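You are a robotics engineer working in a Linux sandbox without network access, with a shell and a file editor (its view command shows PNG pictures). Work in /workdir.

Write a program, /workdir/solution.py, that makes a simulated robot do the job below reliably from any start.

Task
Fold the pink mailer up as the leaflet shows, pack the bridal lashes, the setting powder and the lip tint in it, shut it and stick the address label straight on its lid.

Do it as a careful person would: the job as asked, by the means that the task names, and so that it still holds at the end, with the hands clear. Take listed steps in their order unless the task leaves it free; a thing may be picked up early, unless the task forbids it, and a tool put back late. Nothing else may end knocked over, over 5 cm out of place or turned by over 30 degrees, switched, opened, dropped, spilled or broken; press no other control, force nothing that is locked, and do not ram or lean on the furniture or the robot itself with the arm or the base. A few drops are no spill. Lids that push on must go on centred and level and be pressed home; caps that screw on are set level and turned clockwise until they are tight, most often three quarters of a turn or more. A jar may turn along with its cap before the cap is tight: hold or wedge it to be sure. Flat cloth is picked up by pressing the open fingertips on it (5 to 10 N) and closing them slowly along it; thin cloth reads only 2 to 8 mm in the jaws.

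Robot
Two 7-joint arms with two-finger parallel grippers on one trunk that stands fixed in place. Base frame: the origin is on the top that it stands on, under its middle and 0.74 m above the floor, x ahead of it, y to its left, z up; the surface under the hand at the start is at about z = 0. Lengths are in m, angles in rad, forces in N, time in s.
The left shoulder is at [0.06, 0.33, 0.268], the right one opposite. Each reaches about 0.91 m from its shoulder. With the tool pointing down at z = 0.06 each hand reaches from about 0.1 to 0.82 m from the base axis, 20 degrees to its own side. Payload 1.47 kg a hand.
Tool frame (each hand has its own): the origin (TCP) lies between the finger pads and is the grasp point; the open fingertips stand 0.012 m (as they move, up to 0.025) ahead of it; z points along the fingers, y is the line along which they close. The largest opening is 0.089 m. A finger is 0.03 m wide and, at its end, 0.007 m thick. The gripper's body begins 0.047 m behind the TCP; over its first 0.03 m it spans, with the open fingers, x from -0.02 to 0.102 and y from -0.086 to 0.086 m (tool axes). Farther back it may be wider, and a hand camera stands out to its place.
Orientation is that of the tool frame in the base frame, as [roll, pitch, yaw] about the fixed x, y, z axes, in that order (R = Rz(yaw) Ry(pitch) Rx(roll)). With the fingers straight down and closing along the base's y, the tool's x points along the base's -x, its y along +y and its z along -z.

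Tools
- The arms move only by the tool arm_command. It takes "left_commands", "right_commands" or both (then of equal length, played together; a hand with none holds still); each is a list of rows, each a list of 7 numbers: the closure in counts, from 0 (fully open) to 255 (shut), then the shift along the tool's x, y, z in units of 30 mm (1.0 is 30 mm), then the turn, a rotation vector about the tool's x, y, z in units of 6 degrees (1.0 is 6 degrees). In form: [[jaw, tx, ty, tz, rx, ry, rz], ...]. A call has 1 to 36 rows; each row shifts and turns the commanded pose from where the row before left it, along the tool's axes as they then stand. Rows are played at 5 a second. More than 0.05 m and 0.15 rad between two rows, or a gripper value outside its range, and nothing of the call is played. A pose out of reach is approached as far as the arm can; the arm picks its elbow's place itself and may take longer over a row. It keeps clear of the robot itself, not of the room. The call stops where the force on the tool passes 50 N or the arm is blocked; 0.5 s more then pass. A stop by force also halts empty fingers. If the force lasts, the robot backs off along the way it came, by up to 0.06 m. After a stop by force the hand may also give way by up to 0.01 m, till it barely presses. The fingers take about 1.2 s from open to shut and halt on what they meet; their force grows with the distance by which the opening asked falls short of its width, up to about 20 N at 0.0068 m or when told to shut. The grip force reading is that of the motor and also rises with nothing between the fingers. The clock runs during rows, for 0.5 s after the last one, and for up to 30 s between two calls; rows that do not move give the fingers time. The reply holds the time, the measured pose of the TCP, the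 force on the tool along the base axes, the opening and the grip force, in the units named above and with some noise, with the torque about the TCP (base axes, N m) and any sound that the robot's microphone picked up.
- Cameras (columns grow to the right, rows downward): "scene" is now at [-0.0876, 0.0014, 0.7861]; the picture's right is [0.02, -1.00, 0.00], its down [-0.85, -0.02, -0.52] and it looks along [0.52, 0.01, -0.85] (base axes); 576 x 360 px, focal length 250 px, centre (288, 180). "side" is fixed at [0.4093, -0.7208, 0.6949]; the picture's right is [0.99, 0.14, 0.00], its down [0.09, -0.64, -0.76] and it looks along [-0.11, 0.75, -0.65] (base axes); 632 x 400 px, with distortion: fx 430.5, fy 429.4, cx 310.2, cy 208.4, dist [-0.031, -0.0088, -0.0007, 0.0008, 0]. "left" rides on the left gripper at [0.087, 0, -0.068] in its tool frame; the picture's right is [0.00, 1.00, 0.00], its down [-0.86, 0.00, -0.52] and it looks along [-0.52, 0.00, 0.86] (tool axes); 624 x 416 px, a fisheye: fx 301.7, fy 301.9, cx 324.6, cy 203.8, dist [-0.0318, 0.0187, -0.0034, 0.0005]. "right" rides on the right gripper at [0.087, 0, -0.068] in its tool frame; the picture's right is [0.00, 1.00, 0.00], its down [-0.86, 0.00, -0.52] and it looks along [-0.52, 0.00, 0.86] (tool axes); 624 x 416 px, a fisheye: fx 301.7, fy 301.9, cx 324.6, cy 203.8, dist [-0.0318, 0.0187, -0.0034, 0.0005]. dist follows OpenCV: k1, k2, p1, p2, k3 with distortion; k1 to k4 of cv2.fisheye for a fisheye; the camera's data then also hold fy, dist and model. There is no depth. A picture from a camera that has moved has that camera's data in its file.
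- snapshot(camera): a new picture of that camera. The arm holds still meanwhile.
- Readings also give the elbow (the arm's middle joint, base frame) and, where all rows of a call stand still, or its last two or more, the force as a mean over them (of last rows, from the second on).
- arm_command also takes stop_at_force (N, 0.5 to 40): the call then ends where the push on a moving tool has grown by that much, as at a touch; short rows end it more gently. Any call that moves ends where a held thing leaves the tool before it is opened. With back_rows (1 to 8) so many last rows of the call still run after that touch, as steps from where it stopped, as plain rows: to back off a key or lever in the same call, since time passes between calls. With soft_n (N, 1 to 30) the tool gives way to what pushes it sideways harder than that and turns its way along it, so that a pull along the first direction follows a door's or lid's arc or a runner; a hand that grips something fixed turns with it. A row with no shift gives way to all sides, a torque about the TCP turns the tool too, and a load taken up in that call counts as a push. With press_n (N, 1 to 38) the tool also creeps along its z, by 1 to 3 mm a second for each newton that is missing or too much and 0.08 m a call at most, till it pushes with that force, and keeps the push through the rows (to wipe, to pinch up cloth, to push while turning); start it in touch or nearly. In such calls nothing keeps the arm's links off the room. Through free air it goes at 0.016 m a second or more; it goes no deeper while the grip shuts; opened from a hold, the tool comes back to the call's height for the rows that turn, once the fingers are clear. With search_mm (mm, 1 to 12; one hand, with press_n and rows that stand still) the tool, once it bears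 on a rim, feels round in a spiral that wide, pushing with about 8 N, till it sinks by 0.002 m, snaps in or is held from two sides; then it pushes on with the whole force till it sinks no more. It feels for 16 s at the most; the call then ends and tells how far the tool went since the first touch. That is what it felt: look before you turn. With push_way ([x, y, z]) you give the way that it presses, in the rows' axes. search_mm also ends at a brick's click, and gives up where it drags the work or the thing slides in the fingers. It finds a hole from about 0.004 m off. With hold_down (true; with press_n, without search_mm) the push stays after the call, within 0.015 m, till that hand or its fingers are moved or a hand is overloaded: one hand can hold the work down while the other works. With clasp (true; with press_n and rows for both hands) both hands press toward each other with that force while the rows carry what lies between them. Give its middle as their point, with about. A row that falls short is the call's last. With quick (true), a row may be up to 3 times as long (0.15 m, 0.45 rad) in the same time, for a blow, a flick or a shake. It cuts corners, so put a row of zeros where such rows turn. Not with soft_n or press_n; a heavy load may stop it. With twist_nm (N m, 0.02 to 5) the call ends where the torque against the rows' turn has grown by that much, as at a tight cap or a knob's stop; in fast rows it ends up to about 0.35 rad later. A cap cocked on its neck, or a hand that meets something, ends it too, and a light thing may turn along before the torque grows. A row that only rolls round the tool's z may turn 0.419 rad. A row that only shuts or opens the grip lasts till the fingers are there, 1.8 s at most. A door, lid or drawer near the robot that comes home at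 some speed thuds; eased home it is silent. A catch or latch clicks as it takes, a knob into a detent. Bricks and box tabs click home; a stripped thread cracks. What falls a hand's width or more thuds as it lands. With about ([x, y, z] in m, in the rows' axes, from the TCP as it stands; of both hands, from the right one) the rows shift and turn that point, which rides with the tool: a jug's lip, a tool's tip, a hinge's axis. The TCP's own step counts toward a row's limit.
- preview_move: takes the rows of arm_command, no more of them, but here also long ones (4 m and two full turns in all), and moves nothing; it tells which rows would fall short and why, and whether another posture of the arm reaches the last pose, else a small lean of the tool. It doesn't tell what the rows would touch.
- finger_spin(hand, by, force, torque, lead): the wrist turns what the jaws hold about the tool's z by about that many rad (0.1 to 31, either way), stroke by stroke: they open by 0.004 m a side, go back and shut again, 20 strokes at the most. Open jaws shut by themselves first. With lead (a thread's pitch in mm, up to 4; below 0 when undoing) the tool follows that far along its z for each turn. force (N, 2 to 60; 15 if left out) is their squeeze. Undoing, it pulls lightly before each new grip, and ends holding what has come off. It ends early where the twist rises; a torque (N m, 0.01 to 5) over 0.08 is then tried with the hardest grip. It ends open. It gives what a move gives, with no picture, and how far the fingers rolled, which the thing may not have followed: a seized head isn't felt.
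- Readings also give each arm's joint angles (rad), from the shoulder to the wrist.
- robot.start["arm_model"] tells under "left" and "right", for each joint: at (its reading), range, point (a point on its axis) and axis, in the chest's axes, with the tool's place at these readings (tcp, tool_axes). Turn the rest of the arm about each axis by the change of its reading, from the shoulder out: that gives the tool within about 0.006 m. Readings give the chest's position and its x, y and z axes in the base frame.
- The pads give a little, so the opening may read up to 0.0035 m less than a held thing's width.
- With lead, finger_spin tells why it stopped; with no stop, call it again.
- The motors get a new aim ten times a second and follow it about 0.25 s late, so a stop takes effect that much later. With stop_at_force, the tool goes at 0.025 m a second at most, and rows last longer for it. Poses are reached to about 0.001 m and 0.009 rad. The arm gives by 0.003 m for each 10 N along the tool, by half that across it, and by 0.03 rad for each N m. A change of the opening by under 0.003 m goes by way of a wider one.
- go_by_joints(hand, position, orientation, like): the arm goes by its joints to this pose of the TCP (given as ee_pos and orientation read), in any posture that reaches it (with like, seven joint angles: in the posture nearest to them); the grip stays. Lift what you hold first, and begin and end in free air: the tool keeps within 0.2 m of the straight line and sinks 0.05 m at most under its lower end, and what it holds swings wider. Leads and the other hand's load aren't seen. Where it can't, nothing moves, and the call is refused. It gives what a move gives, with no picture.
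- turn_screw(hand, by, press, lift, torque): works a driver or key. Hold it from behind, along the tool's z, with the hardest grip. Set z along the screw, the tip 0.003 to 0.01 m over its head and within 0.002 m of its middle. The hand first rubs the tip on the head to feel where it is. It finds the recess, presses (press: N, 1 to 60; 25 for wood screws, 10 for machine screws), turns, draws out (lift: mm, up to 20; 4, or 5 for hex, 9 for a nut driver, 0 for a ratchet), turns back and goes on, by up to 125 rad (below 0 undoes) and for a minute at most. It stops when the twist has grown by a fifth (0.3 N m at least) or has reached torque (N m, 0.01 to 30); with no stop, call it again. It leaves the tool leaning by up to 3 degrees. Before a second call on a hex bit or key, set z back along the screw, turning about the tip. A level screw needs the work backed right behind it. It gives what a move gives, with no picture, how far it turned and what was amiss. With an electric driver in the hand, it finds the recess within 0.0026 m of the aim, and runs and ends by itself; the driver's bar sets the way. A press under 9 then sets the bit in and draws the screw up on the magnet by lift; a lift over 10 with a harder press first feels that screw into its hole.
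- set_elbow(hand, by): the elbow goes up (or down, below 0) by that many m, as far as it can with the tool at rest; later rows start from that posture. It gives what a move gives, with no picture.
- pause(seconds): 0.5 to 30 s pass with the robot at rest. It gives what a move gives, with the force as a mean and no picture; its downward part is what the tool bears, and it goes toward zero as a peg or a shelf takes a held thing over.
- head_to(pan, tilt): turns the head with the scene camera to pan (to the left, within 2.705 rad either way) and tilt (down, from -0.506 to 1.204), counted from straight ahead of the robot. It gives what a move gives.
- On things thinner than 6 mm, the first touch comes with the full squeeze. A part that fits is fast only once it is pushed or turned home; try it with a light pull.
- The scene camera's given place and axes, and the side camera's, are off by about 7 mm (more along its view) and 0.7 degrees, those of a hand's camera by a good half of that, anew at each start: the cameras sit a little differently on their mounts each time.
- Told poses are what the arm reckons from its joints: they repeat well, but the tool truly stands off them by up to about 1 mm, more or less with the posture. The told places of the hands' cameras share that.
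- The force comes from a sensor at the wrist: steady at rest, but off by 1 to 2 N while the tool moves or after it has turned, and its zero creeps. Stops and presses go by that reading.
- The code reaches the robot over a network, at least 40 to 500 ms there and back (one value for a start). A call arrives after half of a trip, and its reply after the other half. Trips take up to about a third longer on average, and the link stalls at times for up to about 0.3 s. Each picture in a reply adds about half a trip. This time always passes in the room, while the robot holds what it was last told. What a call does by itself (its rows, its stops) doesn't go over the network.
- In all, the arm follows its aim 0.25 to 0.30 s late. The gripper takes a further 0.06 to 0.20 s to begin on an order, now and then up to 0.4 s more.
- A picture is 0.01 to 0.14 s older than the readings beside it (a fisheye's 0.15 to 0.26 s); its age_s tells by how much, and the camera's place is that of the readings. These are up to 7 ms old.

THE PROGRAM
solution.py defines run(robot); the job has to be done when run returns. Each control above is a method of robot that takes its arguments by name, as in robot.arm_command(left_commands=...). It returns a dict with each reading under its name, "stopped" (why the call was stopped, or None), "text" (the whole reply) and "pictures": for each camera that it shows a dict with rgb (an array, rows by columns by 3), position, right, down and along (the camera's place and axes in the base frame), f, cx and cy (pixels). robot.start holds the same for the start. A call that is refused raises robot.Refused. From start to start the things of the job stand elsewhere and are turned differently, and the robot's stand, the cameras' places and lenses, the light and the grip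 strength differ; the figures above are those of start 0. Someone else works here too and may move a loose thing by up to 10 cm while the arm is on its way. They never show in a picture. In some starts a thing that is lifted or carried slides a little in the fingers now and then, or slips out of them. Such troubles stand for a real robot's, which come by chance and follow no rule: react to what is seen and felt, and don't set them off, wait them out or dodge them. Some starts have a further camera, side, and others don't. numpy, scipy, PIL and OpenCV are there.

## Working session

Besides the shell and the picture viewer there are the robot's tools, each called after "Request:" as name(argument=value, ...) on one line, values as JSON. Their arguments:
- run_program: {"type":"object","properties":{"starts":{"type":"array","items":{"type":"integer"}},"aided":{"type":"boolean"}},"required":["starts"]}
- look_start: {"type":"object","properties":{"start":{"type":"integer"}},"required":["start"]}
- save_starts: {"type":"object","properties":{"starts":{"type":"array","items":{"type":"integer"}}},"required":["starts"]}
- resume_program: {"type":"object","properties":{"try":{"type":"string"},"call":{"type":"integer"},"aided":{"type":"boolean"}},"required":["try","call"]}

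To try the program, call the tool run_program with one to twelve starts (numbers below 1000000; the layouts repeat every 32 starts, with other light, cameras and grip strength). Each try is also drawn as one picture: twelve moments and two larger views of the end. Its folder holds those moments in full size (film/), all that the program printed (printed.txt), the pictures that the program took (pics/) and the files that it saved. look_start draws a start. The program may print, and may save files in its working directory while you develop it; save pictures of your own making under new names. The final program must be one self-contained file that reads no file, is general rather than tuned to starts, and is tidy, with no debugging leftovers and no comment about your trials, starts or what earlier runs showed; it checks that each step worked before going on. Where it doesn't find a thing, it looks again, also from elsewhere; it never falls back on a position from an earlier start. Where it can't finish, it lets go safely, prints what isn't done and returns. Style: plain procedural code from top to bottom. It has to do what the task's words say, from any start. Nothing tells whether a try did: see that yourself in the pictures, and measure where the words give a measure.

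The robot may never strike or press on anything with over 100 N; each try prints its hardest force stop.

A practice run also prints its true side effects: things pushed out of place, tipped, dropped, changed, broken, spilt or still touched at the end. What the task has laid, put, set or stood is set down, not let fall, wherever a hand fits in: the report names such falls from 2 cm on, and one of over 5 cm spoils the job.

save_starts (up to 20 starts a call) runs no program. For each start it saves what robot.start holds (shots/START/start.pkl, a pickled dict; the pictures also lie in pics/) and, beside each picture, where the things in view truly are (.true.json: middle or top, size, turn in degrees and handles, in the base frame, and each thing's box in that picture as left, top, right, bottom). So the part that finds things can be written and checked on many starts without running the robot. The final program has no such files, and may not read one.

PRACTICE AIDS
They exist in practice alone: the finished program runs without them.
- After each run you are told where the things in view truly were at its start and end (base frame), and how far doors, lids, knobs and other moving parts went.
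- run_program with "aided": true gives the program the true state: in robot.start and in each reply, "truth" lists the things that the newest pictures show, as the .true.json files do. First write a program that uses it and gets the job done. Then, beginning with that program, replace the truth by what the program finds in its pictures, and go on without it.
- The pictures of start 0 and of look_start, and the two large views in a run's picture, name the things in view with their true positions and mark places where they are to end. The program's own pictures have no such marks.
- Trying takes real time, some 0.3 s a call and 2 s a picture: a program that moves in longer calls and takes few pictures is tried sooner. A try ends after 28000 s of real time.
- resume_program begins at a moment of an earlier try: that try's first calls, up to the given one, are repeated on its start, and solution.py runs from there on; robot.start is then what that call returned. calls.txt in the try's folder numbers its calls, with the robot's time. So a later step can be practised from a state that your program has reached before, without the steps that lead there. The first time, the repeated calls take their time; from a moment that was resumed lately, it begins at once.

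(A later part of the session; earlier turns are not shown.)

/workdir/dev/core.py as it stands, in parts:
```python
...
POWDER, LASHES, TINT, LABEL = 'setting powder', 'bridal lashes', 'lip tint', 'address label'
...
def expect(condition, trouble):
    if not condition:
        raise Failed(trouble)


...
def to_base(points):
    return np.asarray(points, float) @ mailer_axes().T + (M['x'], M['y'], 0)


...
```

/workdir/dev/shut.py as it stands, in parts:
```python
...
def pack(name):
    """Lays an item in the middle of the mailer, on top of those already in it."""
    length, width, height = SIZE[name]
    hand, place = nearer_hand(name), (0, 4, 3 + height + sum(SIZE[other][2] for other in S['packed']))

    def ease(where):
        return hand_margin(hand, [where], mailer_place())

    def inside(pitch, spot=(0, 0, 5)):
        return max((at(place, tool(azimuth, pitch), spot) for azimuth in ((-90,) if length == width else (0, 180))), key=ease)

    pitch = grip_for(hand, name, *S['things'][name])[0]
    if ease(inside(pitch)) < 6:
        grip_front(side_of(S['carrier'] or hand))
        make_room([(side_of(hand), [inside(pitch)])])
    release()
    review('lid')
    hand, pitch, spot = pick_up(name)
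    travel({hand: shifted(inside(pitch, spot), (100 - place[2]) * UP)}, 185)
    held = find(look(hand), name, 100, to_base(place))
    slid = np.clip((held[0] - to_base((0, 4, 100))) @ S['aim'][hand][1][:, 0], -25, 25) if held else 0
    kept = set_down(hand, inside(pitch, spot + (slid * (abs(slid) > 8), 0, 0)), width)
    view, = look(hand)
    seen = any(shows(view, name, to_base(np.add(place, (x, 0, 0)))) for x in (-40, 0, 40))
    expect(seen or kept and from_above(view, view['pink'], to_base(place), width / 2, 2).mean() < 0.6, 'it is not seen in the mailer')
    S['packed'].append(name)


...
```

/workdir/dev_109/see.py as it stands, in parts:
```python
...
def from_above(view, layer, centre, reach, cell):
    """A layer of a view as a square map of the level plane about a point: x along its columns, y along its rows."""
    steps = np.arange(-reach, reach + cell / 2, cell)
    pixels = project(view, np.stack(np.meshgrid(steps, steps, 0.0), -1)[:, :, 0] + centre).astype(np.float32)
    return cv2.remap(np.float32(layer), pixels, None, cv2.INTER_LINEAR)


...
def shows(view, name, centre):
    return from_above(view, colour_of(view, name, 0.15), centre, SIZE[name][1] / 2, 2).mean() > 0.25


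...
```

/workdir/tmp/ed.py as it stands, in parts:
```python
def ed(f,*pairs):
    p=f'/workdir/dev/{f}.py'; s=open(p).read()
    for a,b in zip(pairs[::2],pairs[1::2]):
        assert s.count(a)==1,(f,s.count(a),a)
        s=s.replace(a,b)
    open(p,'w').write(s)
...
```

View /workdir/tmp/o.png

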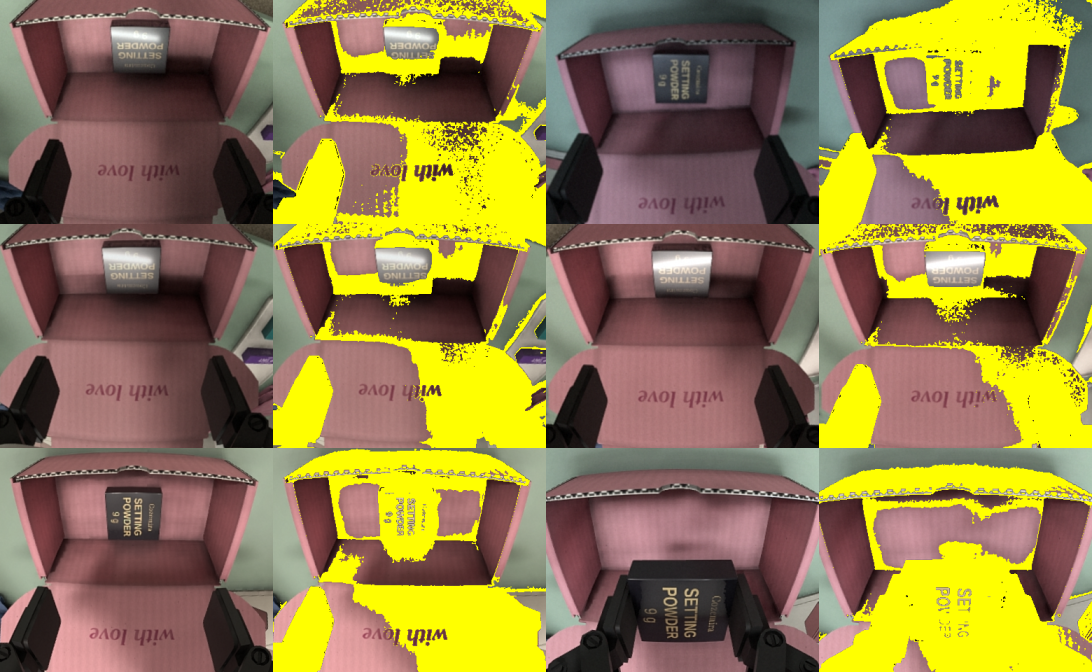

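```bash
cd /workdir && cat > tmp/e.py <<'E'
exec(open('tmp/ed.py').read())
ed('shut',"""    seen = any(shows(view, name, to_base(np.add(place, (x, 0, 0)))) for x in (-40, 0, 40))
    expect(seen or kept and from_above(view, view['pink'], to_base(place), width / 2, 2).mean() < 0.6, 'it is not seen in the mailer')
""","""    spots = [to_base(np.add(place, (x, 0, 0))) for x in (-40, 0, 40)]
    covered = any(from_above(view, view['pink'], spot, width / 2, 2).mean() < 0.6 for spot in spots)
    # Shaded card is as dark as the powder, which therefore counts as there when it hides the floor.
    seen = covered if name == POWDER else any(shows(view, name, spot) for spot in spots)
    expect(seen or kept and covered, 'it is not seen in the mailer')
""")
E
python3 tmp/e.py; python3 dev/mk.py; cat tmp/dd.sh; tmp/dd.sh 23 2>&1 | tail -30
```

```text
#!/bin/bash
# dd.sh LAYOUTS: dry runs, two at a time
cd /workdir; export OMP_NUM_THREADS=1 OPENBLAS_NUM_THREADS=1
printf '%s\n' "$@" | xargs -P2 -I{} sh -c 'python3 dev/dry.py {} > tmp/dry_{}.txt 2>&1'
for l in "$@"; do grep -v "cpu" tmp/dry_$l.txt | cut -c1-${W:-520}; done
Traceback (most recent call last):
  File "/workdir/dev/dry.py", line 128, in <module>
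  File "/workdir/dev/dry.py", line 124, in dry
    G['run'](robot)
    ~~~~~~~~^^^^^^^
  File "main", line 59, in run
  File "main", line 25, in attempt
  File "shut", line 91, in pack
  File "shut", line 91, in <genexpr>
TypeError: 'NoneType' object is not subscriptable
```

```bash
cd /workdir && sed -n 85,130p dev/dry.py
```

```text
    T, S, MM = TR[layout], G['S'], G['M']; m = T['pink mailer']; MM['x'], MM['y'], MM['yaw'] = 1000 * m['centre'][0], 1000 * m['centre'][1], m['yaw']
    for n, top in G['TOP'].items(): S['things'][n] = (np.r_[1000 * np.array(T[n]['centre'][:2]), top], T[n]['yaw'])
    free = np.ones((161, 161), np.float32); px = lambda P: np.int32(np.round((np.array(P)[:, :2] - (-500, -800)) / 10))
    for n, t in T.items():
        if 'corners' in t: cv2.fillPoly(free, [px(1000 * np.array(t['corners']))], 0)
        elif 'size' in t and 'mailer' not in n and n not in G['SIZE'] and 'tray' not in n:
            sx, sy = 500 * np.array(t['size'][:2]); sy2 = sy + 300 * ('leaf' in n)
            cv2.fillPoly(free, [px(1000 * np.array(t['centre']) + np.array([(sx, sy2, 0), (-sx, sy2, 0), (-sx, -sy, 0), (sx, -sy, 0)]) @ G['turn']('z', t['yaw']).T)], 0)
    if layout == 16: free[79:121, 93:] = 0
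    if m['yaw'] > 0: free[:, (500 + (395 if layout in (20, 24) else 435 if layout in (2, 4, 13, 14, 25, 27, 28) else 485)) // 10 + 1:] = 0
    G.update(from_above=lambda *a: 2 * free, silhouette=lambda *a: np.zeros(1)); G['map_room']([{'green': np.zeros(1, bool)}])
def dry(layout, verbose=None, upto=99):
    G = program(); S, MM = G['S'], G['M']; robot = Fake(layout, verbose); rooms = []
    def told(L):
        c = tuple(L['cells'][0]); f = sys._getframe(2); f = f.f_back if f.f_code.co_name == 'make_room' else f; stay = L['margin'][L['spans']] > min(L['margin'][c] - 3, 6)
        rooms.append(f"{f.f_code.co_name[:6]}[" + (f"{L['margin'][L['spans']]:.0f}" if stay else '%d,%d,%d:%d' % (*L['places'][c], L['margin'][c]) + ' c%d' % L['cost'][c] * int(L['cost'][c] > 70)) + ']'); G['last'] = L
        k = L['spans'] if stay else c; P = L['places'][k]; why = {'card': min(G['card_margin'](b, P) for b in [{}, *L['bends']])}
        for i, (h, ws) in enumerate(L['needs'] + [(h, [w]) for h, w in L['grips'].items()]):
            S['parts'] = []; G['hand_margin'](h, ws, P, i >= len(L['needs']))
            why.update({f'{h[0]}{i}.{n}{t}': v for n, p in enumerate(S['parts']) for t, v in zip(('reach', 'tw', 'j7', 'room'), p)})
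        if L['margin'][k] < 5: rooms[-1] += '{' + ' '.join(f'{n}{why[n]:.0f}' for n in sorted(why, key=why.get)[:3]) + '}'
        im = np.uint8(np.stack([(S['room'][..., k] < 0) * 200 + 40 for k in (0, 5, 11)], -1))[110:40:-1, 140:20:-1]; im = cv2.resize(im, None, fx=3, fy=3, interpolation=0)
        px = lambda P: np.int32(np.stack([(605 - P[..., 1]) * .3, (605 - P[..., 0]) * .3], -1)); place = L['places'][L['spans'] if stay else c]
        for o in G['folded'](MM).values(): cv2.polylines(im, [px(G['placed'](o[1], place))], True, (180, 130, 255))
        for side, ws in L['needs']:
            for w in ws:
                b = px(G['placed'](G['to_mailer'](G['balls'](w)), place)); cv2.polylines(im, [b[[0, 7, 3, 5]]], False, (0, 255, 255 * (side == 'left')))
        if S['edge'] < 600: im[int((605 - S['edge']) * .3)] = 128
        cv2.putText(im, f'{layout} ' + rooms[-1], (2, 205), 0, 0.4, (0, 0, 255)); IMS.append(im)
    def locate(*c):
        robot.width = 0.007
        if 'tuck' in c and MM['tuck'] > 50 and MM['back'] > 80: MM['lid'] = -39
    def find(views, name, top, near=None):
        robot.width = G['SIZE'][name][1] / 1000 if near is not None else 0.007
        return None if S['labeller'] else S['things'][name] if near is not None else (G['to_base']((0, 0, top)), 0)
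    expect = G['expect']; G['expect'] = lambda c, t: expect(c or 'lid slipped' in t, t)
    plan = G['plan']; surveyed(G, layout)
    G.update(told=told, locate=locate, find=find, look=lambda *c: [None], survey=lambda: None, label_line=lambda hand, h: G['travel']({hand: G['on_label'](G['LEFTWARD'][hand], 35, 160, 88)}) or (4, 0), shows=lambda *a: True, hold=lambda *a, **k: None, check_grip=lambda: None, plan=lambda: plan()[:upto],
             print=lambda *a: None if a[0][:5] in ('label', 'The m') else print(*a))
    G['run'](robot)
    print(layout, f'edge {S["edge"]:.0f} t{robot.t:.0f}', *rooms, '\n    ', *robot.bad)
    return G
if __name__ == '__main__':
    for layout in sys.argv[1:]: t = time.time(); dry(int(layout)); print('    cpu', round(time.time() - t))
    while len(IMS) % 4: IMS.append(IMS[0] * 0)
    if IMS: cv2.imwrite('/workdir/tmp/o.png', np.vstack([np.hstack(IMS[k:k + 4]) for k in range(0, len(IMS), 4)][-4:]))
```

```bash
cd /workdir && sed -i "s/look=lambda \*c: \[None\]/look=lambda *c: [{'pink': 0}], from_above=lambda *a: np.zeros(1)/" dev/dry.py && tmp/dd.sh 23 2>&1 | tail -5; mkdir -p dev_110 && cp dev/*.py dev_110/
```

```text
23 edge inf t717 lift_l[162,-149,-93:3]{l1.0reach4 r0.1room4 r2.0room5} lever_[242,-79,-108:0]{r1.0room-1 card1 r2.0reach3} push_b[222,-79,-123:0]{r0.18room-0 card0 r3.0tw3} fold_e[302,121,-98:-1]{r0.5j7-1 r0.4j7-1 r0.6reach2} right_[222,-19,-128:12] raise_[362,-229,-78:9] fold_e[302,-9,-103:7] raise_[332,-89,-83:10] fold_w[302,-89,-103:12] fold_w[292,-49,-83:12] bend_t[252,-39,-113:7] close_[232,-39,-83:12] presen[242,-19,37:12 c156] 
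     r.grip_f44:j4=178 r.make_r177:j4=178 l.bend_t145:j7=241,jump=109
```

Request:
run_program(starts=[105,107,119,125,102,103,104,112,114,115,116,98], aided=true)

```text
start 105: the program ran to its end; ended at 1090 s after 485 calls; force stops 0; side effects: none; picture: runs/110_start105/film.png
truly, at the start (base frame, m): pink mailer middle [0.108, -0.166, 0.002], turned -79.0 degrees; bridal lashes middle [0.029, 0.188, 0.013], turned -90.0 degrees; pink mailer inside top [0.112, -0.165, 0.003], turned -79.0 degrees; setting powder middle [0.185, 0.188, 0.013], turned -90.0 degrees; lip tint middle [0.107, 0.188, 0.014], turned -90.0 degrees; address label middle [0.022, -0.465, 0.076], turned -110.0 degrees; leaflet middle [0.572, -0.113, 0.133], turned -100.0 degrees; pink mailer tuck flap middle [0.355, -0.118, 0.002], turned to -0.0 degrees (shut 90.0, open 0.0); pink mailer left lid wing middle [0.255, -0.028, 0.002], turned to 0.0 degrees (shut 90.0, open 0.0); pink mailer lid middle [0.276, -0.134, 0.002], turned to -0.0 degrees (shut 90.0, open 0.0); pink mailer right lid wing middle [0.296, -0.239, 0.002], turned to 0.0 degrees (shut 90.0, open 0.0); folded shorts middle [0.34, -0.748, 0.024], turned 0.0 degrees; pink mailer left back ear middle [0.17, -0.039, 0.002], turned to 0.0 degrees (shut 90.0, open 0.0); pink mailer back wall middle [0.193, -0.15, 0.002], turned to -0.0 degrees (shut 90.0, open 0.0); shorts middle [0.608, -0.531, 0.028], its own corners (two of the hem, then the upper outer ends) [[0.533, -0.538, 0.001], [0.624, -0.438, 0.002], [0.573, -0.481, 0.023], [0.708, -0.492, 0.001]], the middle of its top edge [0.669, -0.477, 0.017], 20% lying open; folded shorts middle [0.34, -0.755, 0.008], turned 0.0 degrees
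truly, at the end (base frame, m): pink mailer middle [0.28, -0.037, 0.002], turned 31.0 degrees; bridal lashes middle [0.274, -0.036, 0.029], turned 31.0 degrees; pink mailer inside top [0.278, -0.034, 0.003], turned 31.0 degrees; setting powder middle [0.276, -0.026, 0.012], turned -59.0 degrees; lip tint middle [0.274, -0.035, 0.047], turned 31.0 degrees; address label middle [0.272, -0.038, 0.07], turned 30.0 degrees; pink mailer right wall top middle [0.357, 0.009, 0.07], turned to 91.1 degrees (shut 90.0, open 0.0); pink mailer left wall top middle [0.203, -0.083, 0.071], turned to 90.8 degrees (shut 90.0, open 0.0); pink mailer left front ear middle [0.218, -0.108, 0.035], turned to 89.7 degrees (shut 90.0, open 0.0); pink mailer back wall middle [0.254, 0.007, 0.036], turned to 91.1 degrees (shut 90.0, open 0.0); pink mailer front wall middle [0.307, -0.082, 0.036], turned to 89.1 degrees (shut 90.0, open 0.0); pink mailer right lid wing middle [0.346, 0.005, 0.043], turned to 100.2 degrees (shut 90.0, open 0.0); pink mailer tuck flap middle [0.305, -0.079, 0.035], turned to 88.1 degrees (shut 90.0, open 0.0); order tray middle [0.109, 0.188, 0.006], turned -90.0 degrees; pink mailer left lid wing middle [0.213, -0.075, 0.043], turned to 100.1 degrees (shut 90.0, open 0.0); pink mailer right outer wall middle [0.36, 0.011, 0.036], turned to 89.6 degrees (shut 90.0, open 0.0)
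truly, parts that move: pink mailer tuck flap turns from 90 (shut) to 0 (open) degrees: -0 at the start, -26.9 to 114.2 on the way, 88.1 at the end; pink mailer left lid wing turns from 90 (shut) to 0 (open) degrees: 0 at the start, -0.1 to 172 on the way, 100.1 at the end; pink mailer lid turns from 90 (shut) to 0 (open) degrees: -0 at the start, -68.4 to 91.5 on the way, 91.5 at the end; pink mailer right lid wing turns from 90 (shut) to 0 (open) degrees: 0 at the start, 0 to 172 on the way, 100.2 at the end; pink mailer left back ear turns from 90 (shut) to 0 (open) degrees: 0 at the start, -72 to 165.5 on the way, 90 at the end; pink mailer back wall turns from 90 (shut) to 0 (open) degrees: -0 at the start, -0.1 to 160.5 on the way, 91.1 at the end; pink mailer right back ear turns from 90 (shut) to 0 (open) degrees: 0 at the start, -72 to 167.4 on the way, 89.5 at the end; pink mailer right inner wall turns from 90 (shut) to 0 (open) degrees: -0 at the start, -0 to 104.2 on the way, 88.3 at the end
The mailer is folded, packed, shut and labelled.

start 107: the program ran to its end; ended at 1012 s after 511 calls; force stops 0; side effects: none; picture: runs/110_start107/film.png
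truly, at the start (base frame, m): pink mailer middle [0.076, -0.174, 0.002], turned -89.0 degrees; bridal lashes middle [0.025, 0.19, 0.013], turned -90.0 degrees; pink mailer inside top [0.08, -0.174, 0.003], turned -89.0 degrees; setting powder middle [0.181, 0.19, 0.013], turned -90.0 degrees; lip tint middle [0.103, 0.19, 0.014], turned -90.0 degrees; leaflet middle [0.533, -0.137, 0.133], turned -85.0 degrees; pink mailer right lid wing middle [0.248, -0.278, 0.002], turned to 0.0 degrees (shut 90.0, open 0.0); pink mailer tuck flap middle [0.327, -0.169, 0.002], turned to -0.0 degrees (shut 90.0, open 0.0); pink mailer right back ear middle [0.162, -0.285, 0.002], turned to 0.0 degrees (shut 90.0, open 0.0); pink mailer left lid wing middle [0.243, -0.063, 0.002], turned to 0.0 degrees (shut 90.0, open 0.0); pink mailer lid middle [0.246, -0.17, 0.002], turned to -0.0 degrees (shut 90.0, open 0.0); pyjama top middle [0.629, 0.206, 0.035], its own corners (two of the hem, then the upper outer ends) [[0.653, 0.146, 0.001], [0.606, 0.197, 0.001], [0.64, 0.312, 0.001], [0.668, 0.231, 0.001]], the middle of its top edge [0.65, 0.222, 0.077], 17% lying open; shorts middle [0.608, -0.531, 0.028], its own corners (two of the hem, then the upper outer ends) [[0.533, -0.539, 0.001], [0.623, -0.438, 0.002], [0.573, -0.481, 0.023], [0.707, -0.492, 0.001]], the middle of its top edge [0.669, -0.477, 0.017], 20% lying open; label feeder middle [0.056, -0.485, 0.038], turned -106.0 degrees; pink mailer right inner wall middle [0.08, -0.377, 0.002], turned to -0.0 degrees (shut 90.0, open 0.0); pink mailer right wall top middle [0.079, -0.34, 0.002], turned to -0.0 degrees (shut 90.0, open 0.0)
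truly, at the end (base frame, m): pink mailer middle [0.236, -0.016, 0.002], turned 36.0 degrees; bridal lashes middle [0.229, -0.015, 0.029], turned 35.0 degrees; pink mailer inside top [0.234, -0.013, 0.003], turned 36.0 degrees; setting powder middle [0.23, -0.007, 0.012], turned -55.0 degrees; lip tint middle [0.229, -0.015, 0.047], turned 35.0 degrees; address label middle [0.227, -0.017, 0.07], turned 34.0 degrees; pink mailer right wall top middle [0.31, 0.037, 0.07], turned to 91.1 degrees (shut 90.0, open 0.0); pink mailer left wall top middle [0.163, -0.069, 0.07], turned to 91.9 degrees (shut 90.0, open 0.0); pink mailer right lid wing middle [0.298, 0.031, 0.043], turned to 99.5 degrees (shut 90.0, open 0.0); pink mailer left front ear middle [0.18, -0.092, 0.035], turned to 89.5 degrees (shut 90.0, open 0.0); pink mailer right outer wall middle [0.312, 0.039, 0.036], turned to 89.6 degrees (shut 90.0, open 0.0); folded pyjama top middle [0.325, 0.422, 0.031], turned -90.0 degrees; pink mailer right inner wall middle [0.307, 0.035, 0.037], turned to 88.3 degrees (shut 90.0, open 0.0); pink mailer front wall middle [0.267, -0.058, 0.036], turned to 89.1 degrees (shut 90.0, open 0.0); pink mailer tuck flap middle [0.265, -0.056, 0.035], turned to 88.1 degrees (shut 90.0, open 0.0); order tray middle [0.105, 0.19, 0.006], turned -90.0 degrees
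truly, parts that move: pink mailer right lid wing turns from 90 (shut) to 0 (open) degrees: 0 at the start, 0 to 172 on the way, 99.5 at the end; pink mailer tuck flap turns from 90 (shut) to 0 (open) degrees: -0 at the start, -25.8 to 114.6 on the way, 88.1 at the end; pink mailer right back ear turns from 90 (shut) to 0 (open) degrees: 0 at the start, -68.2 to 169 on the way, 89.5 at the end; pink mailer left lid wing turns from 90 (shut) to 0 (open) degrees: 0 at the start, 0 to 172 on the way, 102.3 at the end; pink mailer lid turns from 90 (shut) to 0 (open) degrees: -0 at the start, -68.6 to 91.5 on the way, 91.5 at the end; pink mailer right inner wall turns from 90 (shut) to 0 (open) degrees: -0 at the start, -0 to 104.5 on the way, 88.3 at the end; pink mailer right wall top turns from 90 (shut) to 0 (open) degrees: -0 at the start, -0 to 92.6 on the way, 91.1 at the end; pink mailer back wall turns from 90 (shut) to 0 (open) degrees: -0 at the start, -0.1 to 159.3 on the way, 91.1 at the end
Trying to lock the other side: a hand was stopped on its way.
The mailer is folded, packed, shut and labelled.

start 119: the program ran to its end; ended at 866 s after 370 calls; force stops 0; side effects: none; picture: runs/110_start119/film.png
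truly, at the start (base frame, m): pink mailer middle [0.122, -0.159, 0.002], turned -108.0 degrees; bridal lashes middle [0.025, 0.19, 0.013], turned -90.0 degrees; pink mailer inside top [0.126, -0.16, 0.003], turned -108.0 degrees; setting powder middle [0.181, 0.19, 0.013], turned -90.0 degrees; lip tint middle [0.103, 0.19, 0.014], turned -90.0 degrees; address label middle [0.056, -0.494, 0.076], turned -82.0 degrees; leaflet middle [0.528, -0.113, 0.133], turned -81.0 degrees; pink mailer left lid wing middle [0.316, -0.109, 0.002], turned to 0.0 degrees (shut 90.0, open 0.0); shorts middle [0.608, -0.531, 0.028], its own corners (two of the hem, then the upper outer ends) [[0.533, -0.539, 0.001], [0.623, -0.438, 0.002], [0.573, -0.481, 0.023], [0.707, -0.492, 0.001]], the middle of its top edge [0.669, -0.477, 0.017], 20% lying open; pink mailer left back ear middle [0.237, -0.078, 0.002], turned to 0.0 degrees (shut 90.0, open 0.0); pink mailer tuck flap middle [0.361, -0.236, 0.002], turned to -0.0 degrees (shut 90.0, open 0.0); pyjama top middle [0.629, 0.206, 0.035], its own corners (two of the hem, then the upper outer ends) [[0.653, 0.146, 0.001], [0.606, 0.197, 0.001], [0.64, 0.312, 0.001], [0.668, 0.231, 0.001]], the middle of its top edge [0.65, 0.222, 0.077], 17% lying open; pink mailer lid middle [0.284, -0.211, 0.002], turned to -0.0 degrees (shut 90.0, open 0.0); pink mailer left inner wall middle [0.184, 0.034, 0.002], turned to -0.0 degrees (shut 90.0, open 0.0); pink mailer left wall top middle [0.173, -0.001, 0.002], turned to -0.0 degrees (shut 90.0, open 0.0); pink mailer right lid wing middle [0.25, -0.313, 0.002], turned to 0.0 degrees (shut 90.0, open 0.0)
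truly, at the end (base frame, m): pink mailer middle [0.314, -0.125, 0.002], turned -83.0 degrees; bridal lashes middle [0.214, -0.059, 0.009], turned -80.0 degrees; pink mailer inside top [0.318, -0.125, 0.003], turned -83.0 degrees; setting powder middle [0.292, -0.126, 0.012], turned -173.0 degrees; lip tint middle [0.103, 0.19, 0.014], turned -90.0 degrees; address label middle [0.056, -0.494, 0.076], turned -82.0 degrees; pink mailer right lid wing middle [0.41, -0.221, 0.112], turned to 0.9 degrees (shut 90.0, open 0.0); pink mailer right wall top middle [0.325, -0.215, 0.07], turned to 92.4 degrees (shut 90.0, open 0.0); pink mailer left lid wing middle [0.384, -0.008, 0.112], turned to -0.1 degrees (shut 90.0, open 0.0); pink mailer right outer wall middle [0.325, -0.218, 0.036], turned to 89.6 degrees (shut 90.0, open 0.0); pink mailer right inner wall middle [0.325, -0.211, 0.037], turned to 87.0 degrees (shut 90.0, open 0.0); pink mailer right back ear middle [0.356, -0.211, 0.036], turned to 89.5 degrees (shut 90.0, open 0.0); pink mailer tuck flap middle [0.438, -0.11, 0.182], turned to 5.1 degrees (shut 90.0, open 0.0); pink mailer lid middle [0.397, -0.115, 0.112], turned to -27.3 degrees (shut 90.0, open 0.0); pink mailer left wall top middle [0.302, -0.036, 0.07], turned to 94.1 degrees (shut 90.0, open 0.0); pink mailer left back ear middle [0.334, -0.032, 0.036], turned to 89.5 degrees (shut 90.0, open 0.0)
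truly, parts that move: pink mailer left lid wing turns from 90 (shut) to 0 (open) degrees: 0 at the start, -0.1 to 0.7 on the way, -0.1 at the end; pink mailer left back ear turns from 90 (shut) to 0 (open) degrees: 0 at the start, -68.1 to 161 on the way, 89.5 at the end; pink mailer tuck flap turns from 90 (shut) to 0 (open) degrees: -0 at the start, -27.3 to 114.3 on the way, 5.1 at the end; pink mailer lid turns from 90 (shut) to 0 (open) degrees: -0 at the start, -60.3 to 9.1 on the way, -27.3 at the end; pink mailer left inner wall turns from 90 (shut) to 0 (open) degrees: -0 at the start, -0 to 104.7 on the way, 85.3 at the end; pink mailer left wall top turns from 90 (shut) to 0 (open) degrees: -0 at the start, -0 to 94.5 on the way, 94.1 at the end; pink mailer right lid wing turns from 90 (shut) to 0 (open) degrees: 0 at the start, 0 to 1.2 on the way, 0.9 at the end; pink mailer right back ear turns from 90 (shut) to 0 (open) degrees: 0 at the start, -68.1 to 169.6 on the way, 89.5 at the end
Trying to lock the other side: a hand was stopped on its way.
Trying to pack the bridal lashes: it is not seen in the mailer.
Trying to pack the bridal lashes: the fingers missed it.
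Trying to pack the bridal lashes: the mailer does not look as it should.
Not done: pack the bridal lashes, pack the lip tint, fold one wing, fold the other wing, bend the tuck flap, shut the lid, make room for the label, take the label, lay the label on, press the label down.

start 125: the program ran to its end; ended at 1027 s after 536 calls; force stops 0; side effects: none; picture: runs/110_start125/film.png
truly, at the start (base frame, m): pink mailer middle [0.127, -0.141, 0.002], turned -107.0 degrees; bridal lashes middle [0.03, 0.188, 0.013], turned -89.0 degrees; pink mailer inside top [0.13, -0.142, 0.003], turned -107.0 degrees; setting powder middle [0.186, 0.19, 0.013], turned -89.0 degrees; lip tint middle [0.108, 0.189, 0.014], turned -89.0 degrees; address label middle [0.024, -0.496, 0.076], turned -73.0 degrees; leaflet middle [0.545, -0.116, 0.133], turned -94.0 degrees; pink mailer left lid wing middle [0.32, -0.086, 0.002], turned to 0.0 degrees (shut 90.0, open 0.0); shorts middle [0.608, -0.531, 0.028], its own corners (two of the hem, then the upper outer ends) [[0.533, -0.539, 0.001], [0.623, -0.438, 0.002], [0.573, -0.481, 0.023], [0.707, -0.492, 0.001]], the middle of its top edge [0.669, -0.477, 0.017], 20% lying open; pink mailer tuck flap middle [0.367, -0.212, 0.002], turned to -0.0 degrees (shut 90.0, open 0.0); pink mailer left back ear middle [0.24, -0.057, 0.002], turned to 0.0 degrees (shut 90.0, open 0.0); pink mailer lid middle [0.29, -0.189, 0.002], turned to -0.0 degrees (shut 90.0, open 0.0); folded shorts middle [0.34, -0.748, 0.024], turned 0.0 degrees; folded shorts middle [0.34, -0.755, 0.008], turned 0.0 degrees; pyjama top middle [0.629, 0.206, 0.035], its own corners (two of the hem, then the upper outer ends) [[0.653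, 0.146, 0.001], [0.606, 0.197, 0.001], [0.64, 0.312, 0.001], [0.668, 0.231, 0.001]], the middle of its top edge [0.65, 0.222, 0.077], 17% lying open; pink mailer back wall middle [0.209, -0.165, 0.002], turned to -0.0 degrees (shut 90.0, open 0.0)
truly, at the end (base frame, m): pink mailer middle [0.275, -0.046, 0.002], turned 26.0 degrees; bridal lashes middle [0.269, -0.043, 0.029], turned 26.0 degrees; setting powder middle [0.272, -0.035, 0.012], turned -64.0 degrees; lip tint middle [0.269, -0.042, 0.047], turned 26.0 degrees; address label middle [0.266, -0.044, 0.07], turned 25.0 degrees; pink mailer right wall top middle [0.356, -0.006, 0.071], turned to 89.6 degrees (shut 90.0, open 0.0); pink mailer left wall top middle [0.194, -0.085, 0.071], turned to 89.7 degrees (shut 90.0, open 0.0); pink mailer back wall middle [0.252, 0.0, 0.036], turned to 91.1 degrees (shut 90.0, open 0.0); pink mailer front wall middle [0.298, -0.092, 0.036], turned to 89.2 degrees (shut 90.0, open 0.0); pink mailer tuck flap middle [0.296, -0.089, 0.035], turned to 88.1 degrees (shut 90.0, open 0.0); order tray middle [0.11, 0.189, 0.006], turned -89.0 degrees; pink mailer right lid wing middle [0.344, -0.009, 0.043], turned to 99.3 degrees (shut 90.0, open 0.0); pink mailer lid middle [0.275, -0.045, 0.068], turned to 91.5 degrees (shut 90.0, open 0.0); pink mailer left lid wing middle [0.204, -0.078, 0.043], turned to 99.4 degrees (shut 90.0, open 0.0); pink mailer right inner wall middle [0.352, -0.007, 0.037], turned to 89.8 degrees (shut 90.0, open 0.0); pink mailer right outer wall middle [0.358, -0.004, 0.036], turned to 89.6 degrees (shut 90.0, open 0.0)
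truly, parts that move: pink mailer left lid wing turns from 90 (shut) to 0 (open) degrees: 0 at the start, -0.2 to 172 on the way, 99.4 at the end; pink mailer tuck flap turns from 90 (shut) to 0 (open) degrees: -0 at the start, -26.7 to 114.6 on the way, 88.1 at the end; pink mailer left back ear turns from 90 (shut) to 0 (open) degrees: 0 at the start, -68.1 to 162.6 on the way, 89.9 at the end; pink mailer lid turns from 90 (shut) to 0 (open) degrees: -0 at the start, -67.5 to 91.5 on the way, 91.5 at the end; pink mailer back wall turns from 90 (shut) to 0 (open) degrees: -0 at the start, -0.1 to 159.2 on the way, 91.1 at the end; pink mailer right lid wing turns from 90 (shut) to 0 (open) degrees: 0 at the start, 0 to 172 on the way, 99.3 at the end; pink mailer right back ear turns from 90 (shut) to 0 (open) degrees: 0 at the start, -68.1 to 166.6 on the way, 89.5 at the end; pink mailer right wall top turns from 90 (shut) to 0 (open) degrees: -0 at the start, -0 to 91.1 on the way, 89.6 at the end
Trying to lock the other side: a hand was stopped on its way.
Trying to pack the bridal lashes: the mailer does not look as it should.
Trying to pack the bridal lashes: the mailer does not look as it should.
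Trying to pack the lip tint: the mailer does not look as it should.
Trying to fold one wing: the wing was not caught.
The mailer is folded, packed, shut and labelled.

start 102: the program ran to its end; ended at 746 s after 296 calls; force stops 0; side effects: none; picture: runs/110_start102/film.png
truly, at the start (base frame, m): pink mailer middle [0.113, 0.135, 0.002], turned -86.0 degrees; bridal lashes middle [0.196, 0.425, 0.013], turned -85.0 degrees; pink mailer inside top [0.117, 0.135, 0.003], turned -86.0 degrees; setting powder middle [0.352, 0.44, 0.013], turned -85.0 degrees; lip tint middle [0.274, 0.432, 0.014], turned -85.0 degrees; address label middle [0.073, -0.189, 0.076], turned -85.0 degrees; leaflet middle [0.557, 0.137, 0.133], turned -89.0 degrees; pink mailer tuck flap middle [0.364, 0.151, 0.002], turned to -0.0 degrees (shut 90.0, open 0.0); pink mailer right lid wing middle [0.29, 0.039, 0.002], turned to 0.0 degrees (shut 90.0, open 0.0); pink mailer lid middle [0.283, 0.146, 0.002], turned to -0.0 degrees (shut 90.0, open 0.0); pink mailer right back ear middle [0.205, 0.028, 0.002], turned to 0.0 degrees (shut 90.0, open 0.0); pink mailer left lid wing middle [0.275, 0.253, 0.002], turned to 0.0 degrees (shut 90.0, open 0.0); pink mailer back wall middle [0.199, 0.14, 0.002], turned to -0.0 degrees (shut 90.0, open 0.0); folded pyjama top middle [0.324, 0.722, 0.031], turned -90.0 degrees; shorts middle [0.608, -0.231, 0.028], its own corners (two of the hem, then the upper outer ends) [[0.533, -0.238, 0.001], [0.623, -0.138, 0.002], [0.573, -0.181, 0.023], [0.708, -0.192, 0.001]], the middle of its top edge [0.669, -0.177, 0.017], 20% lying open; pink mailer left back ear middle [0.19, 0.253, 0.002], turned to 0.0 degrees (shut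 90.0, open 0.0)
truly, at the end (base frame, m): pink mailer middle [0.341, 0.169, 0.002], turned -108.0 degrees; bridal lashes middle [0.2, 0.452, 0.013], turned -77.0 degrees; pink mailer inside top [0.345, 0.168, 0.003], turned -108.0 degrees; setting powder middle [0.352, 0.486, 0.013], turned -77.0 degrees; lip tint middle [0.276, 0.469, 0.014], turned -77.0 degrees; address label middle [0.073, -0.189, 0.076], turned -85.0 degrees; pink mailer right lid wing middle [0.378, 0.044, 0.115], turned to 0.2 degrees (shut 90.0, open 0.0); pink mailer tuck flap middle [0.442, 0.136, 0.19], turned to 6.1 degrees (shut 90.0, open 0.0); pink mailer left lid wing middle [0.445, 0.248, 0.115], turned to 0.9 degrees (shut 90.0, open 0.0); pink mailer right back ear middle [0.369, 0.046, 0.034], turned to -35.4 degrees (shut 90.0, open 0.0); order tray middle [0.278, 0.47, 0.006], turned -77.0 degrees; pink mailer left front ear middle [0.339, 0.271, 0.037], turned to 74.6 degrees (shut 90.0, open 0.0); pink mailer left inner wall middle [0.405, 0.362, 0.002], turned to -0.0 degrees (shut 90.0, open 0.0); pink mailer right inner wall middle [0.277, -0.023, 0.002], turned to -0.0 degrees (shut 90.0, open 0.0); pink mailer lid middle [0.412, 0.146, 0.116], turned to -24.6 degrees (shut 90.0, open 0.0); pink mailer right wall top middle [0.289, 0.012, 0.002], turned to -0.0 degrees (shut 90.0, open 0.0)
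truly, parts that move: pink mailer tuck flap turns from 90 (shut) to 0 (open) degrees: -0 at the start, -26.5 to 112.6 on the way, 6.1 at the end; pink mailer right lid wing turns from 90 (shut) to 0 (open) degrees: 0 at the start, 0 to 0.7 on the way, 0.2 at the end; pink mailer lid turns from 90 (shut) to 0 (open) degrees: -0 at the start, -60.6 to 8.3 on the way, -24.6 at the end; pink mailer right back ear turns from 90 (shut) to 0 (open) degrees: 0 at the start, -68.3 to 1.5 on the way, -35.4 at the end; pink mailer left lid wing turns from 90 (shut) to 0 (open) degrees: 0 at the start, 0 to 1.2 on the way, 0.9 at the end; pink mailer back wall turns from 90 (shut) to 0 (open) degrees: -0 at the start, -0.1 to 159.3 on the way, 88.9 at the end; pink mailer left back ear turns from 90 (shut) to 0 (open) degrees: 0 at the start, -68.3 to 167.3 on the way, 79 at the end; pink mailer left inner wall turns from 90 (shut) to 0 (open) degrees: -0 at the start, -0 to -0 on the way, -0 at the end
Trying to lock one side: the side wall did not click home.
Trying to lock one side: the side wall did not click home.
Trying to lock one side: the side wall did not click home.
Not done: lock one side, lock the other side, pack the setting powder, pack the bridal lashes, pack the lip tint, fold one wing, fold the other wing, bend the tuck flap, shut the lid, make room for the label, take the label, lay the label on, press the label down.

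start 103: the program ran to its end; ended at 1076 s after 489 calls; force stops 0; side effects: none; picture: runs/110_start103/film.png
truly, at the start (base frame, m): pink mailer middle [0.085, 0.156, 0.002], turned -98.0 degrees; bridal lashes middle [0.034, 0.536, 0.013], turned -88.0 degrees; pink mailer inside top [0.089, 0.155, 0.003], turned -98.0 degrees; setting powder middle [0.19, 0.54, 0.013], turned -88.0 degrees; lip tint middle [0.112, 0.538, 0.014], turned -88.0 degrees; address label middle [0.095, -0.164, 0.076], turned -63.0 degrees; leaflet middle [0.587, 0.241, 0.133], turned -93.0 degrees; pink mailer tuck flap middle [0.333, 0.12, 0.002], turned to -0.0 degrees (shut 90.0, open 0.0); pink mailer lid middle [0.253, 0.132, 0.002], turned to -0.0 degrees (shut 90.0, open 0.0); pink mailer right lid wing middle [0.237, 0.025, 0.002], turned to 0.0 degrees (shut 90.0, open 0.0); pink mailer left lid wing middle [0.268, 0.238, 0.002], turned to 0.0 degrees (shut 90.0, open 0.0); shorts middle [0.608, -0.181, 0.028], its own corners (two of the hem, then the upper outer ends) [[0.533, -0.189, 0.001], [0.623, -0.088, 0.002], [0.573, -0.131, 0.023], [0.707, -0.142, 0.001]], the middle of its top edge [0.669, -0.127, 0.017], 20% lying open; order tray middle [0.114, 0.538, 0.006], turned -88.0 degrees; pink mailer back wall middle [0.17, 0.144, 0.002], turned to -0.0 degrees (shut 90.0, open 0.0); folded pyjama top middle [0.325, 0.772, 0.031], turned -90.0 degrees; pink mailer right back ear middle [0.152, 0.032, 0.002], turned to 0.0 degrees (shut 90.0, open 0.0)
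truly, at the end (base frame, m): pink mailer middle [0.322, 0.033, 0.002], turned 35.0 degrees; bridal lashes middle [0.317, 0.036, 0.029], turned -145.0 degrees; pink mailer inside top [0.319, 0.037, 0.003], turned 35.0 degrees; setting powder middle [0.314, 0.043, 0.012], turned 125.0 degrees; lip tint middle [0.317, 0.037, 0.047], turned -145.0 degrees; address label middle [0.316, 0.033, 0.07], turned 34.0 degrees; pink mailer right wall top middle [0.396, 0.085, 0.071], turned to 88.5 degrees (shut 90.0, open 0.0); pink mailer left wall top middle [0.248, -0.018, 0.071], turned to 90.9 degrees (shut 90.0, open 0.0); pink mailer left front ear middle [0.265, -0.042, 0.035], turned to 89.8 degrees (shut 90.0, open 0.0); pink mailer right back ear middle [0.38, 0.108, 0.034], turned to 89.5 degrees (shut 90.0, open 0.0); label feeder middle [0.149, -0.136, 0.038], turned -63.0 degrees; folded shorts middle [0.34, -0.398, 0.024], turned 0.0 degrees; pink mailer right lid wing middle [0.384, 0.079, 0.043], turned to 100.2 degrees (shut 90.0, open 0.0); pink mailer back wall middle [0.293, 0.075, 0.036], turned to 91.1 degrees (shut 90.0, open 0.0); pink mailer right outer wall middle [0.398, 0.087, 0.036], turned to 89.6 degrees (shut 90.0, open 0.0); pink mailer front wall middle [0.351, -0.009, 0.036], turned to 89.1 degrees (shut 90.0, open 0.0)
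truly, parts that move: pink mailer tuck flap turns from 90 (shut) to 0 (open) degrees: -0 at the start, -26.8 to 114.2 on the way, 88.1 at the end; pink mailer lid turns from 90 (shut) to 0 (open) degrees: -0 at the start, -66.7 to 91.5 on the way, 91.5 at the end; pink mailer right lid wing turns from 90 (shut) to 0 (open) degrees: 0 at the start, 0 to 172 on the way, 100.2 at the end; pink mailer left lid wing turns from 90 (shut) to 0 (open) degrees: 0 at the start, 0 to 172 on the way, 100.2 at the end; pink mailer back wall turns from 90 (shut) to 0 (open) degrees: -0 at the start, -0.1 to 160.3 on the way, 91.1 at the end; pink mailer right back ear turns from 90 (shut) to 0 (open) degrees: 0 at the start, -71.4 to 165 on the way, 89.5 at the end; pink mailer left back ear turns from 90 (shut) to 0 (open) degrees: 0 at the start, -71.4 to 167.1 on the way, 90 at the end; pink mailer left inner wall turns from 90 (shut) to 0 (open) degrees: -0 at the start, -0 to 109.2 on the way, 88.5 at the end
The mailer is folded, packed, shut and labelled.

start 104: the program ran to its end; ended at 1059 s after 502 calls; force stops 0; side effects: none; picture: runs/110_start104/film.png
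truly, at the start (base frame, m): pink mailer middle [0.119, 0.165, 0.002], turned -79.0 degrees; bridal lashes middle [0.03, 0.494, 0.013], turned -92.0 degrees; pink mailer inside top [0.123, 0.166, 0.003], turned -79.0 degrees; setting powder middle [0.186, 0.488, 0.013], turned -92.0 degrees; lip tint middle [0.108, 0.491, 0.014], turned -92.0 degrees; address label middle [0.013, -0.161, 0.076], turned -91.0 degrees; leaflet middle [0.578, 0.193, 0.133], turned -90.0 degrees; pink mailer right lid wing middle [0.306, 0.091, 0.002], turned to 0.0 degrees (shut 90.0, open 0.0); folded pyjama top middle [0.325, 0.722, 0.031], turned -90.0 degrees; pink mailer tuck flap middle [0.366, 0.212, 0.002], turned to -0.0 degrees (shut 90.0, open 0.0); order tray middle [0.11, 0.491, 0.006], turned -92.0 degrees; folded pyjama top middle [0.322, 0.716, 0.01], turned -91.0 degrees; shorts middle [0.608, -0.231, 0.028], its own corners (two of the hem, then the upper outer ends) [[0.533, -0.239, 0.001], [0.623, -0.138, 0.002], [0.573, -0.181, 0.023], [0.707, -0.192, 0.001]], the middle of its top edge [0.669, -0.177, 0.017], 20% lying open; pink mailer right back ear middle [0.223, 0.07, 0.002], turned to 0.0 degrees (shut 90.0, open 0.0); pink mailer lid middle [0.287, 0.197, 0.002], turned to -0.0 degrees (shut 90.0, open 0.0); pink mailer right inner wall middle [0.157, -0.034, 0.002], turned to -0.0 degrees (shut 90.0, open 0.0)
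truly, at the end (base frame, m): pink mailer middle [0.29, -0.008, 0.002], turned 36.0 degrees; bridal lashes middle [0.274, -0.015, 0.029], turned -143.0 degrees; pink mailer inside top [0.288, -0.005, 0.003], turned 36.0 degrees; setting powder middle [0.28, 0.001, 0.012], turned 126.0 degrees; lip tint middle [0.282, -0.007, 0.047], turned -144.0 degrees; address label middle [0.285, -0.008, 0.07], turned 35.0 degrees; pink mailer left wall top middle [0.217, -0.061, 0.071], turned to 89.5 degrees (shut 90.0, open 0.0); pink mailer right wall top middle [0.363, 0.045, 0.071], turned to 90.0 degrees (shut 90.0, open 0.0); pink mailer right back ear middle [0.346, 0.067, 0.034], turned to 89.5 degrees (shut 90.0, open 0.0); pink mailer right lid wing middle [0.352, 0.039, 0.044], turned to 100.1 degrees (shut 90.0, open 0.0); pink mailer left lid wing middle [0.226, -0.053, 0.044], turned to 99.8 degrees (shut 90.0, open 0.0); pink mailer left outer wall middle [0.215, -0.063, 0.036], turned to 89.6 degrees (shut 90.0, open 0.0); pink mailer front wall middle [0.321, -0.05, 0.036], turned to 89.1 degrees (shut 90.0, open 0.0); pink mailer left inner wall middle [0.22, -0.059, 0.037], turned to 89.9 degrees (shut 90.0, open 0.0); pink mailer right outer wall middle [0.366, 0.047, 0.036], turned to 89.6 degrees (shut 90.0, open 0.0); pink mailer tuck flap middle [0.319, -0.048, 0.036], turned to 88.6 degrees (shut 90.0, open 0.0)
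truly, parts that move: pink mailer right lid wing turns from 90 (shut) to 0 (open) degrees: 0 at the start, -0.2 to 172 on the way, 100.1 at the end; pink mailer tuck flap turns from 90 (shut) to 0 (open) degrees: -0 at the start, -27.1 to 114.6 on the way, 88.6 at the end; pink mailer right back ear turns from 90 (shut) to 0 (open) degrees: 0 at the start, -72.6 to 166.6 on the way, 89.5 at the end; pink mailer lid turns from 90 (shut) to 0 (open) degrees: -0 at the start, -68.4 to 91.1 on the way, 91.1 at the end; pink mailer right inner wall turns from 90 (shut) to 0 (open) degrees: -0 at the start, -0 to 109.4 on the way, 89.4 at the end; pink mailer left lid wing turns from 90 (shut) to 0 (open) degrees: 0 at the start, 0 to 172 on the way, 99.8 at the end; pink mailer left back ear turns from 90 (shut) to 0 (open) degrees: 0 at the start, -72.6 to 166.3 on the way, 90 at the end; pink mailer back wall turns from 90 (shut) to 0 (open) degrees: -0 at the start, -0.1 to 160.7 on the way, 91.1 at the end
The mailer is folded, packed, shut and labelled.

start 112: the program ran to its end; ended at 1082 s after 500 calls; force stops 0; side effects: none; picture: runs/110_start112/film.png
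truly, at the start (base frame, m): pink mailer middle [0.13, 0.165, 0.002], turned -60.0 degrees; bridal lashes middle [0.025, 0.49, 0.013], turned -90.0 degrees; pink mailer inside top [0.133, 0.167, 0.003], turned -60.0 degrees; setting powder middle [0.181, 0.49, 0.013], turned -90.0 degrees; lip tint middle [0.103, 0.49, 0.014], turned -90.0 degrees; address label middle [0.091, -0.215, 0.076], turned -69.0 degrees; shorts middle [0.608, -0.231, 0.028], its own corners (two of the hem, then the upper outer ends) [[0.533, -0.239, 0.001], [0.623, -0.138, 0.002], [0.573, -0.181, 0.023], [0.707, -0.192, 0.001]], the middle of its top edge [0.669, -0.177, 0.017], 20% lying open; folded pyjama top middle [0.325, 0.722, 0.031], turned -90.0 degrees; folded shorts middle [0.34, -0.448, 0.024], turned 0.0 degrees; order tray middle [0.105, 0.49, 0.006], turned -90.0 degrees; folded pyjama top middle [0.322, 0.716, 0.01], turned -91.0 degrees; folded shorts middle [0.34, -0.455, 0.008], turned 0.0 degrees
truly, at the end (base frame, m): pink mailer middle [0.3, 0.009, 0.002], turned 37.0 degrees; bridal lashes middle [0.29, 0.009, 0.029], turned -143.0 degrees; pink mailer inside top [0.297, 0.013, 0.003], turned 37.0 degrees; setting powder middle [0.291, 0.019, 0.012], turned 127.0 degrees; lip tint middle [0.288, 0.008, 0.047], turned -143.0 degrees; address label middle [0.295, 0.008, 0.07], turned 35.0 degrees; label feeder middle [0.148, -0.192, 0.038], turned -69.0 degrees; pink mailer right wall top middle [0.372, 0.063, 0.071], turned to 89.8 degrees (shut 90.0, open 0.0); pink mailer left wall top middle [0.227, -0.045, 0.071], turned to 90.7 degrees (shut 90.0, open 0.0); pink mailer left front ear middle [0.245, -0.068, 0.035], turned to 89.7 degrees (shut 90.0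, open 0.0); pink mailer right back ear middle [0.355, 0.086, 0.034], turned to 89.5 degrees (shut 90.0, open 0.0); pink mailer right lid wing middle [0.36, 0.057, 0.044], turned to 102.4 degrees (shut 90.0, open 0.0); pink mailer right outer wall middle [0.374, 0.065, 0.036], turned to 89.6 degrees (shut 90.0, open 0.0); pink mailer left lid wing middle [0.237, -0.035, 0.044], turned to 102.4 degrees (shut 90.0, open 0.0); pink mailer left outer wall middle [0.225, -0.047, 0.036], turned to 89.6 degrees (shut 90.0, open 0.0); pink mailer right inner wall middle [0.369, 0.061, 0.037], turned to 89.6 degrees (shut 90.0, open 0.0)
truly, parts that move: pink mailer tuck flap turns from 90 (shut) to 0 (open) degrees: -0 at the start, -27.3 to 115.1 on the way, 88.2 at the end; pink mailer left lid wing turns from 90 (shut) to 0 (open) degrees: 0 at the start, 0 to 172 on the way, 102.4 at the end; pink mailer lid turns from 90 (shut) to 0 (open) degrees: -0 at the start, -68 to 91.4 on the way, 91.4 at the end; pink mailer left back ear turns from 90 (shut) to 0 (open) degrees: 0 at the start, -71.4 to 167.4 on the way, 90 at the end; pink mailer back wall turns from 90 (shut) to 0 (open) degrees: -0 at the start, -0.1 to 160.3 on the way, 91.1 at the end; pink mailer right lid wing turns from 90 (shut) to 0 (open) degrees: 0 at the start, -0.4 to 172 on the way, 102.4 at the end; pink mailer left inner wall turns from 90 (shut) to 0 (open) degrees: -0 at the start, -0 to 100.1 on the way, 88.7 at the end; pink mailer right inner wall turns from 90 (shut) to 0 (open) degrees: -0 at the start, -0 to 106.4 on the way, 89.6 at the end
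The mailer is folded, packed, shut and labelled.

start 114: the program ran to its end; ended at 1210 s after 527 calls; force stops 0; side effects: none; picture: runs/110_start114/film.png
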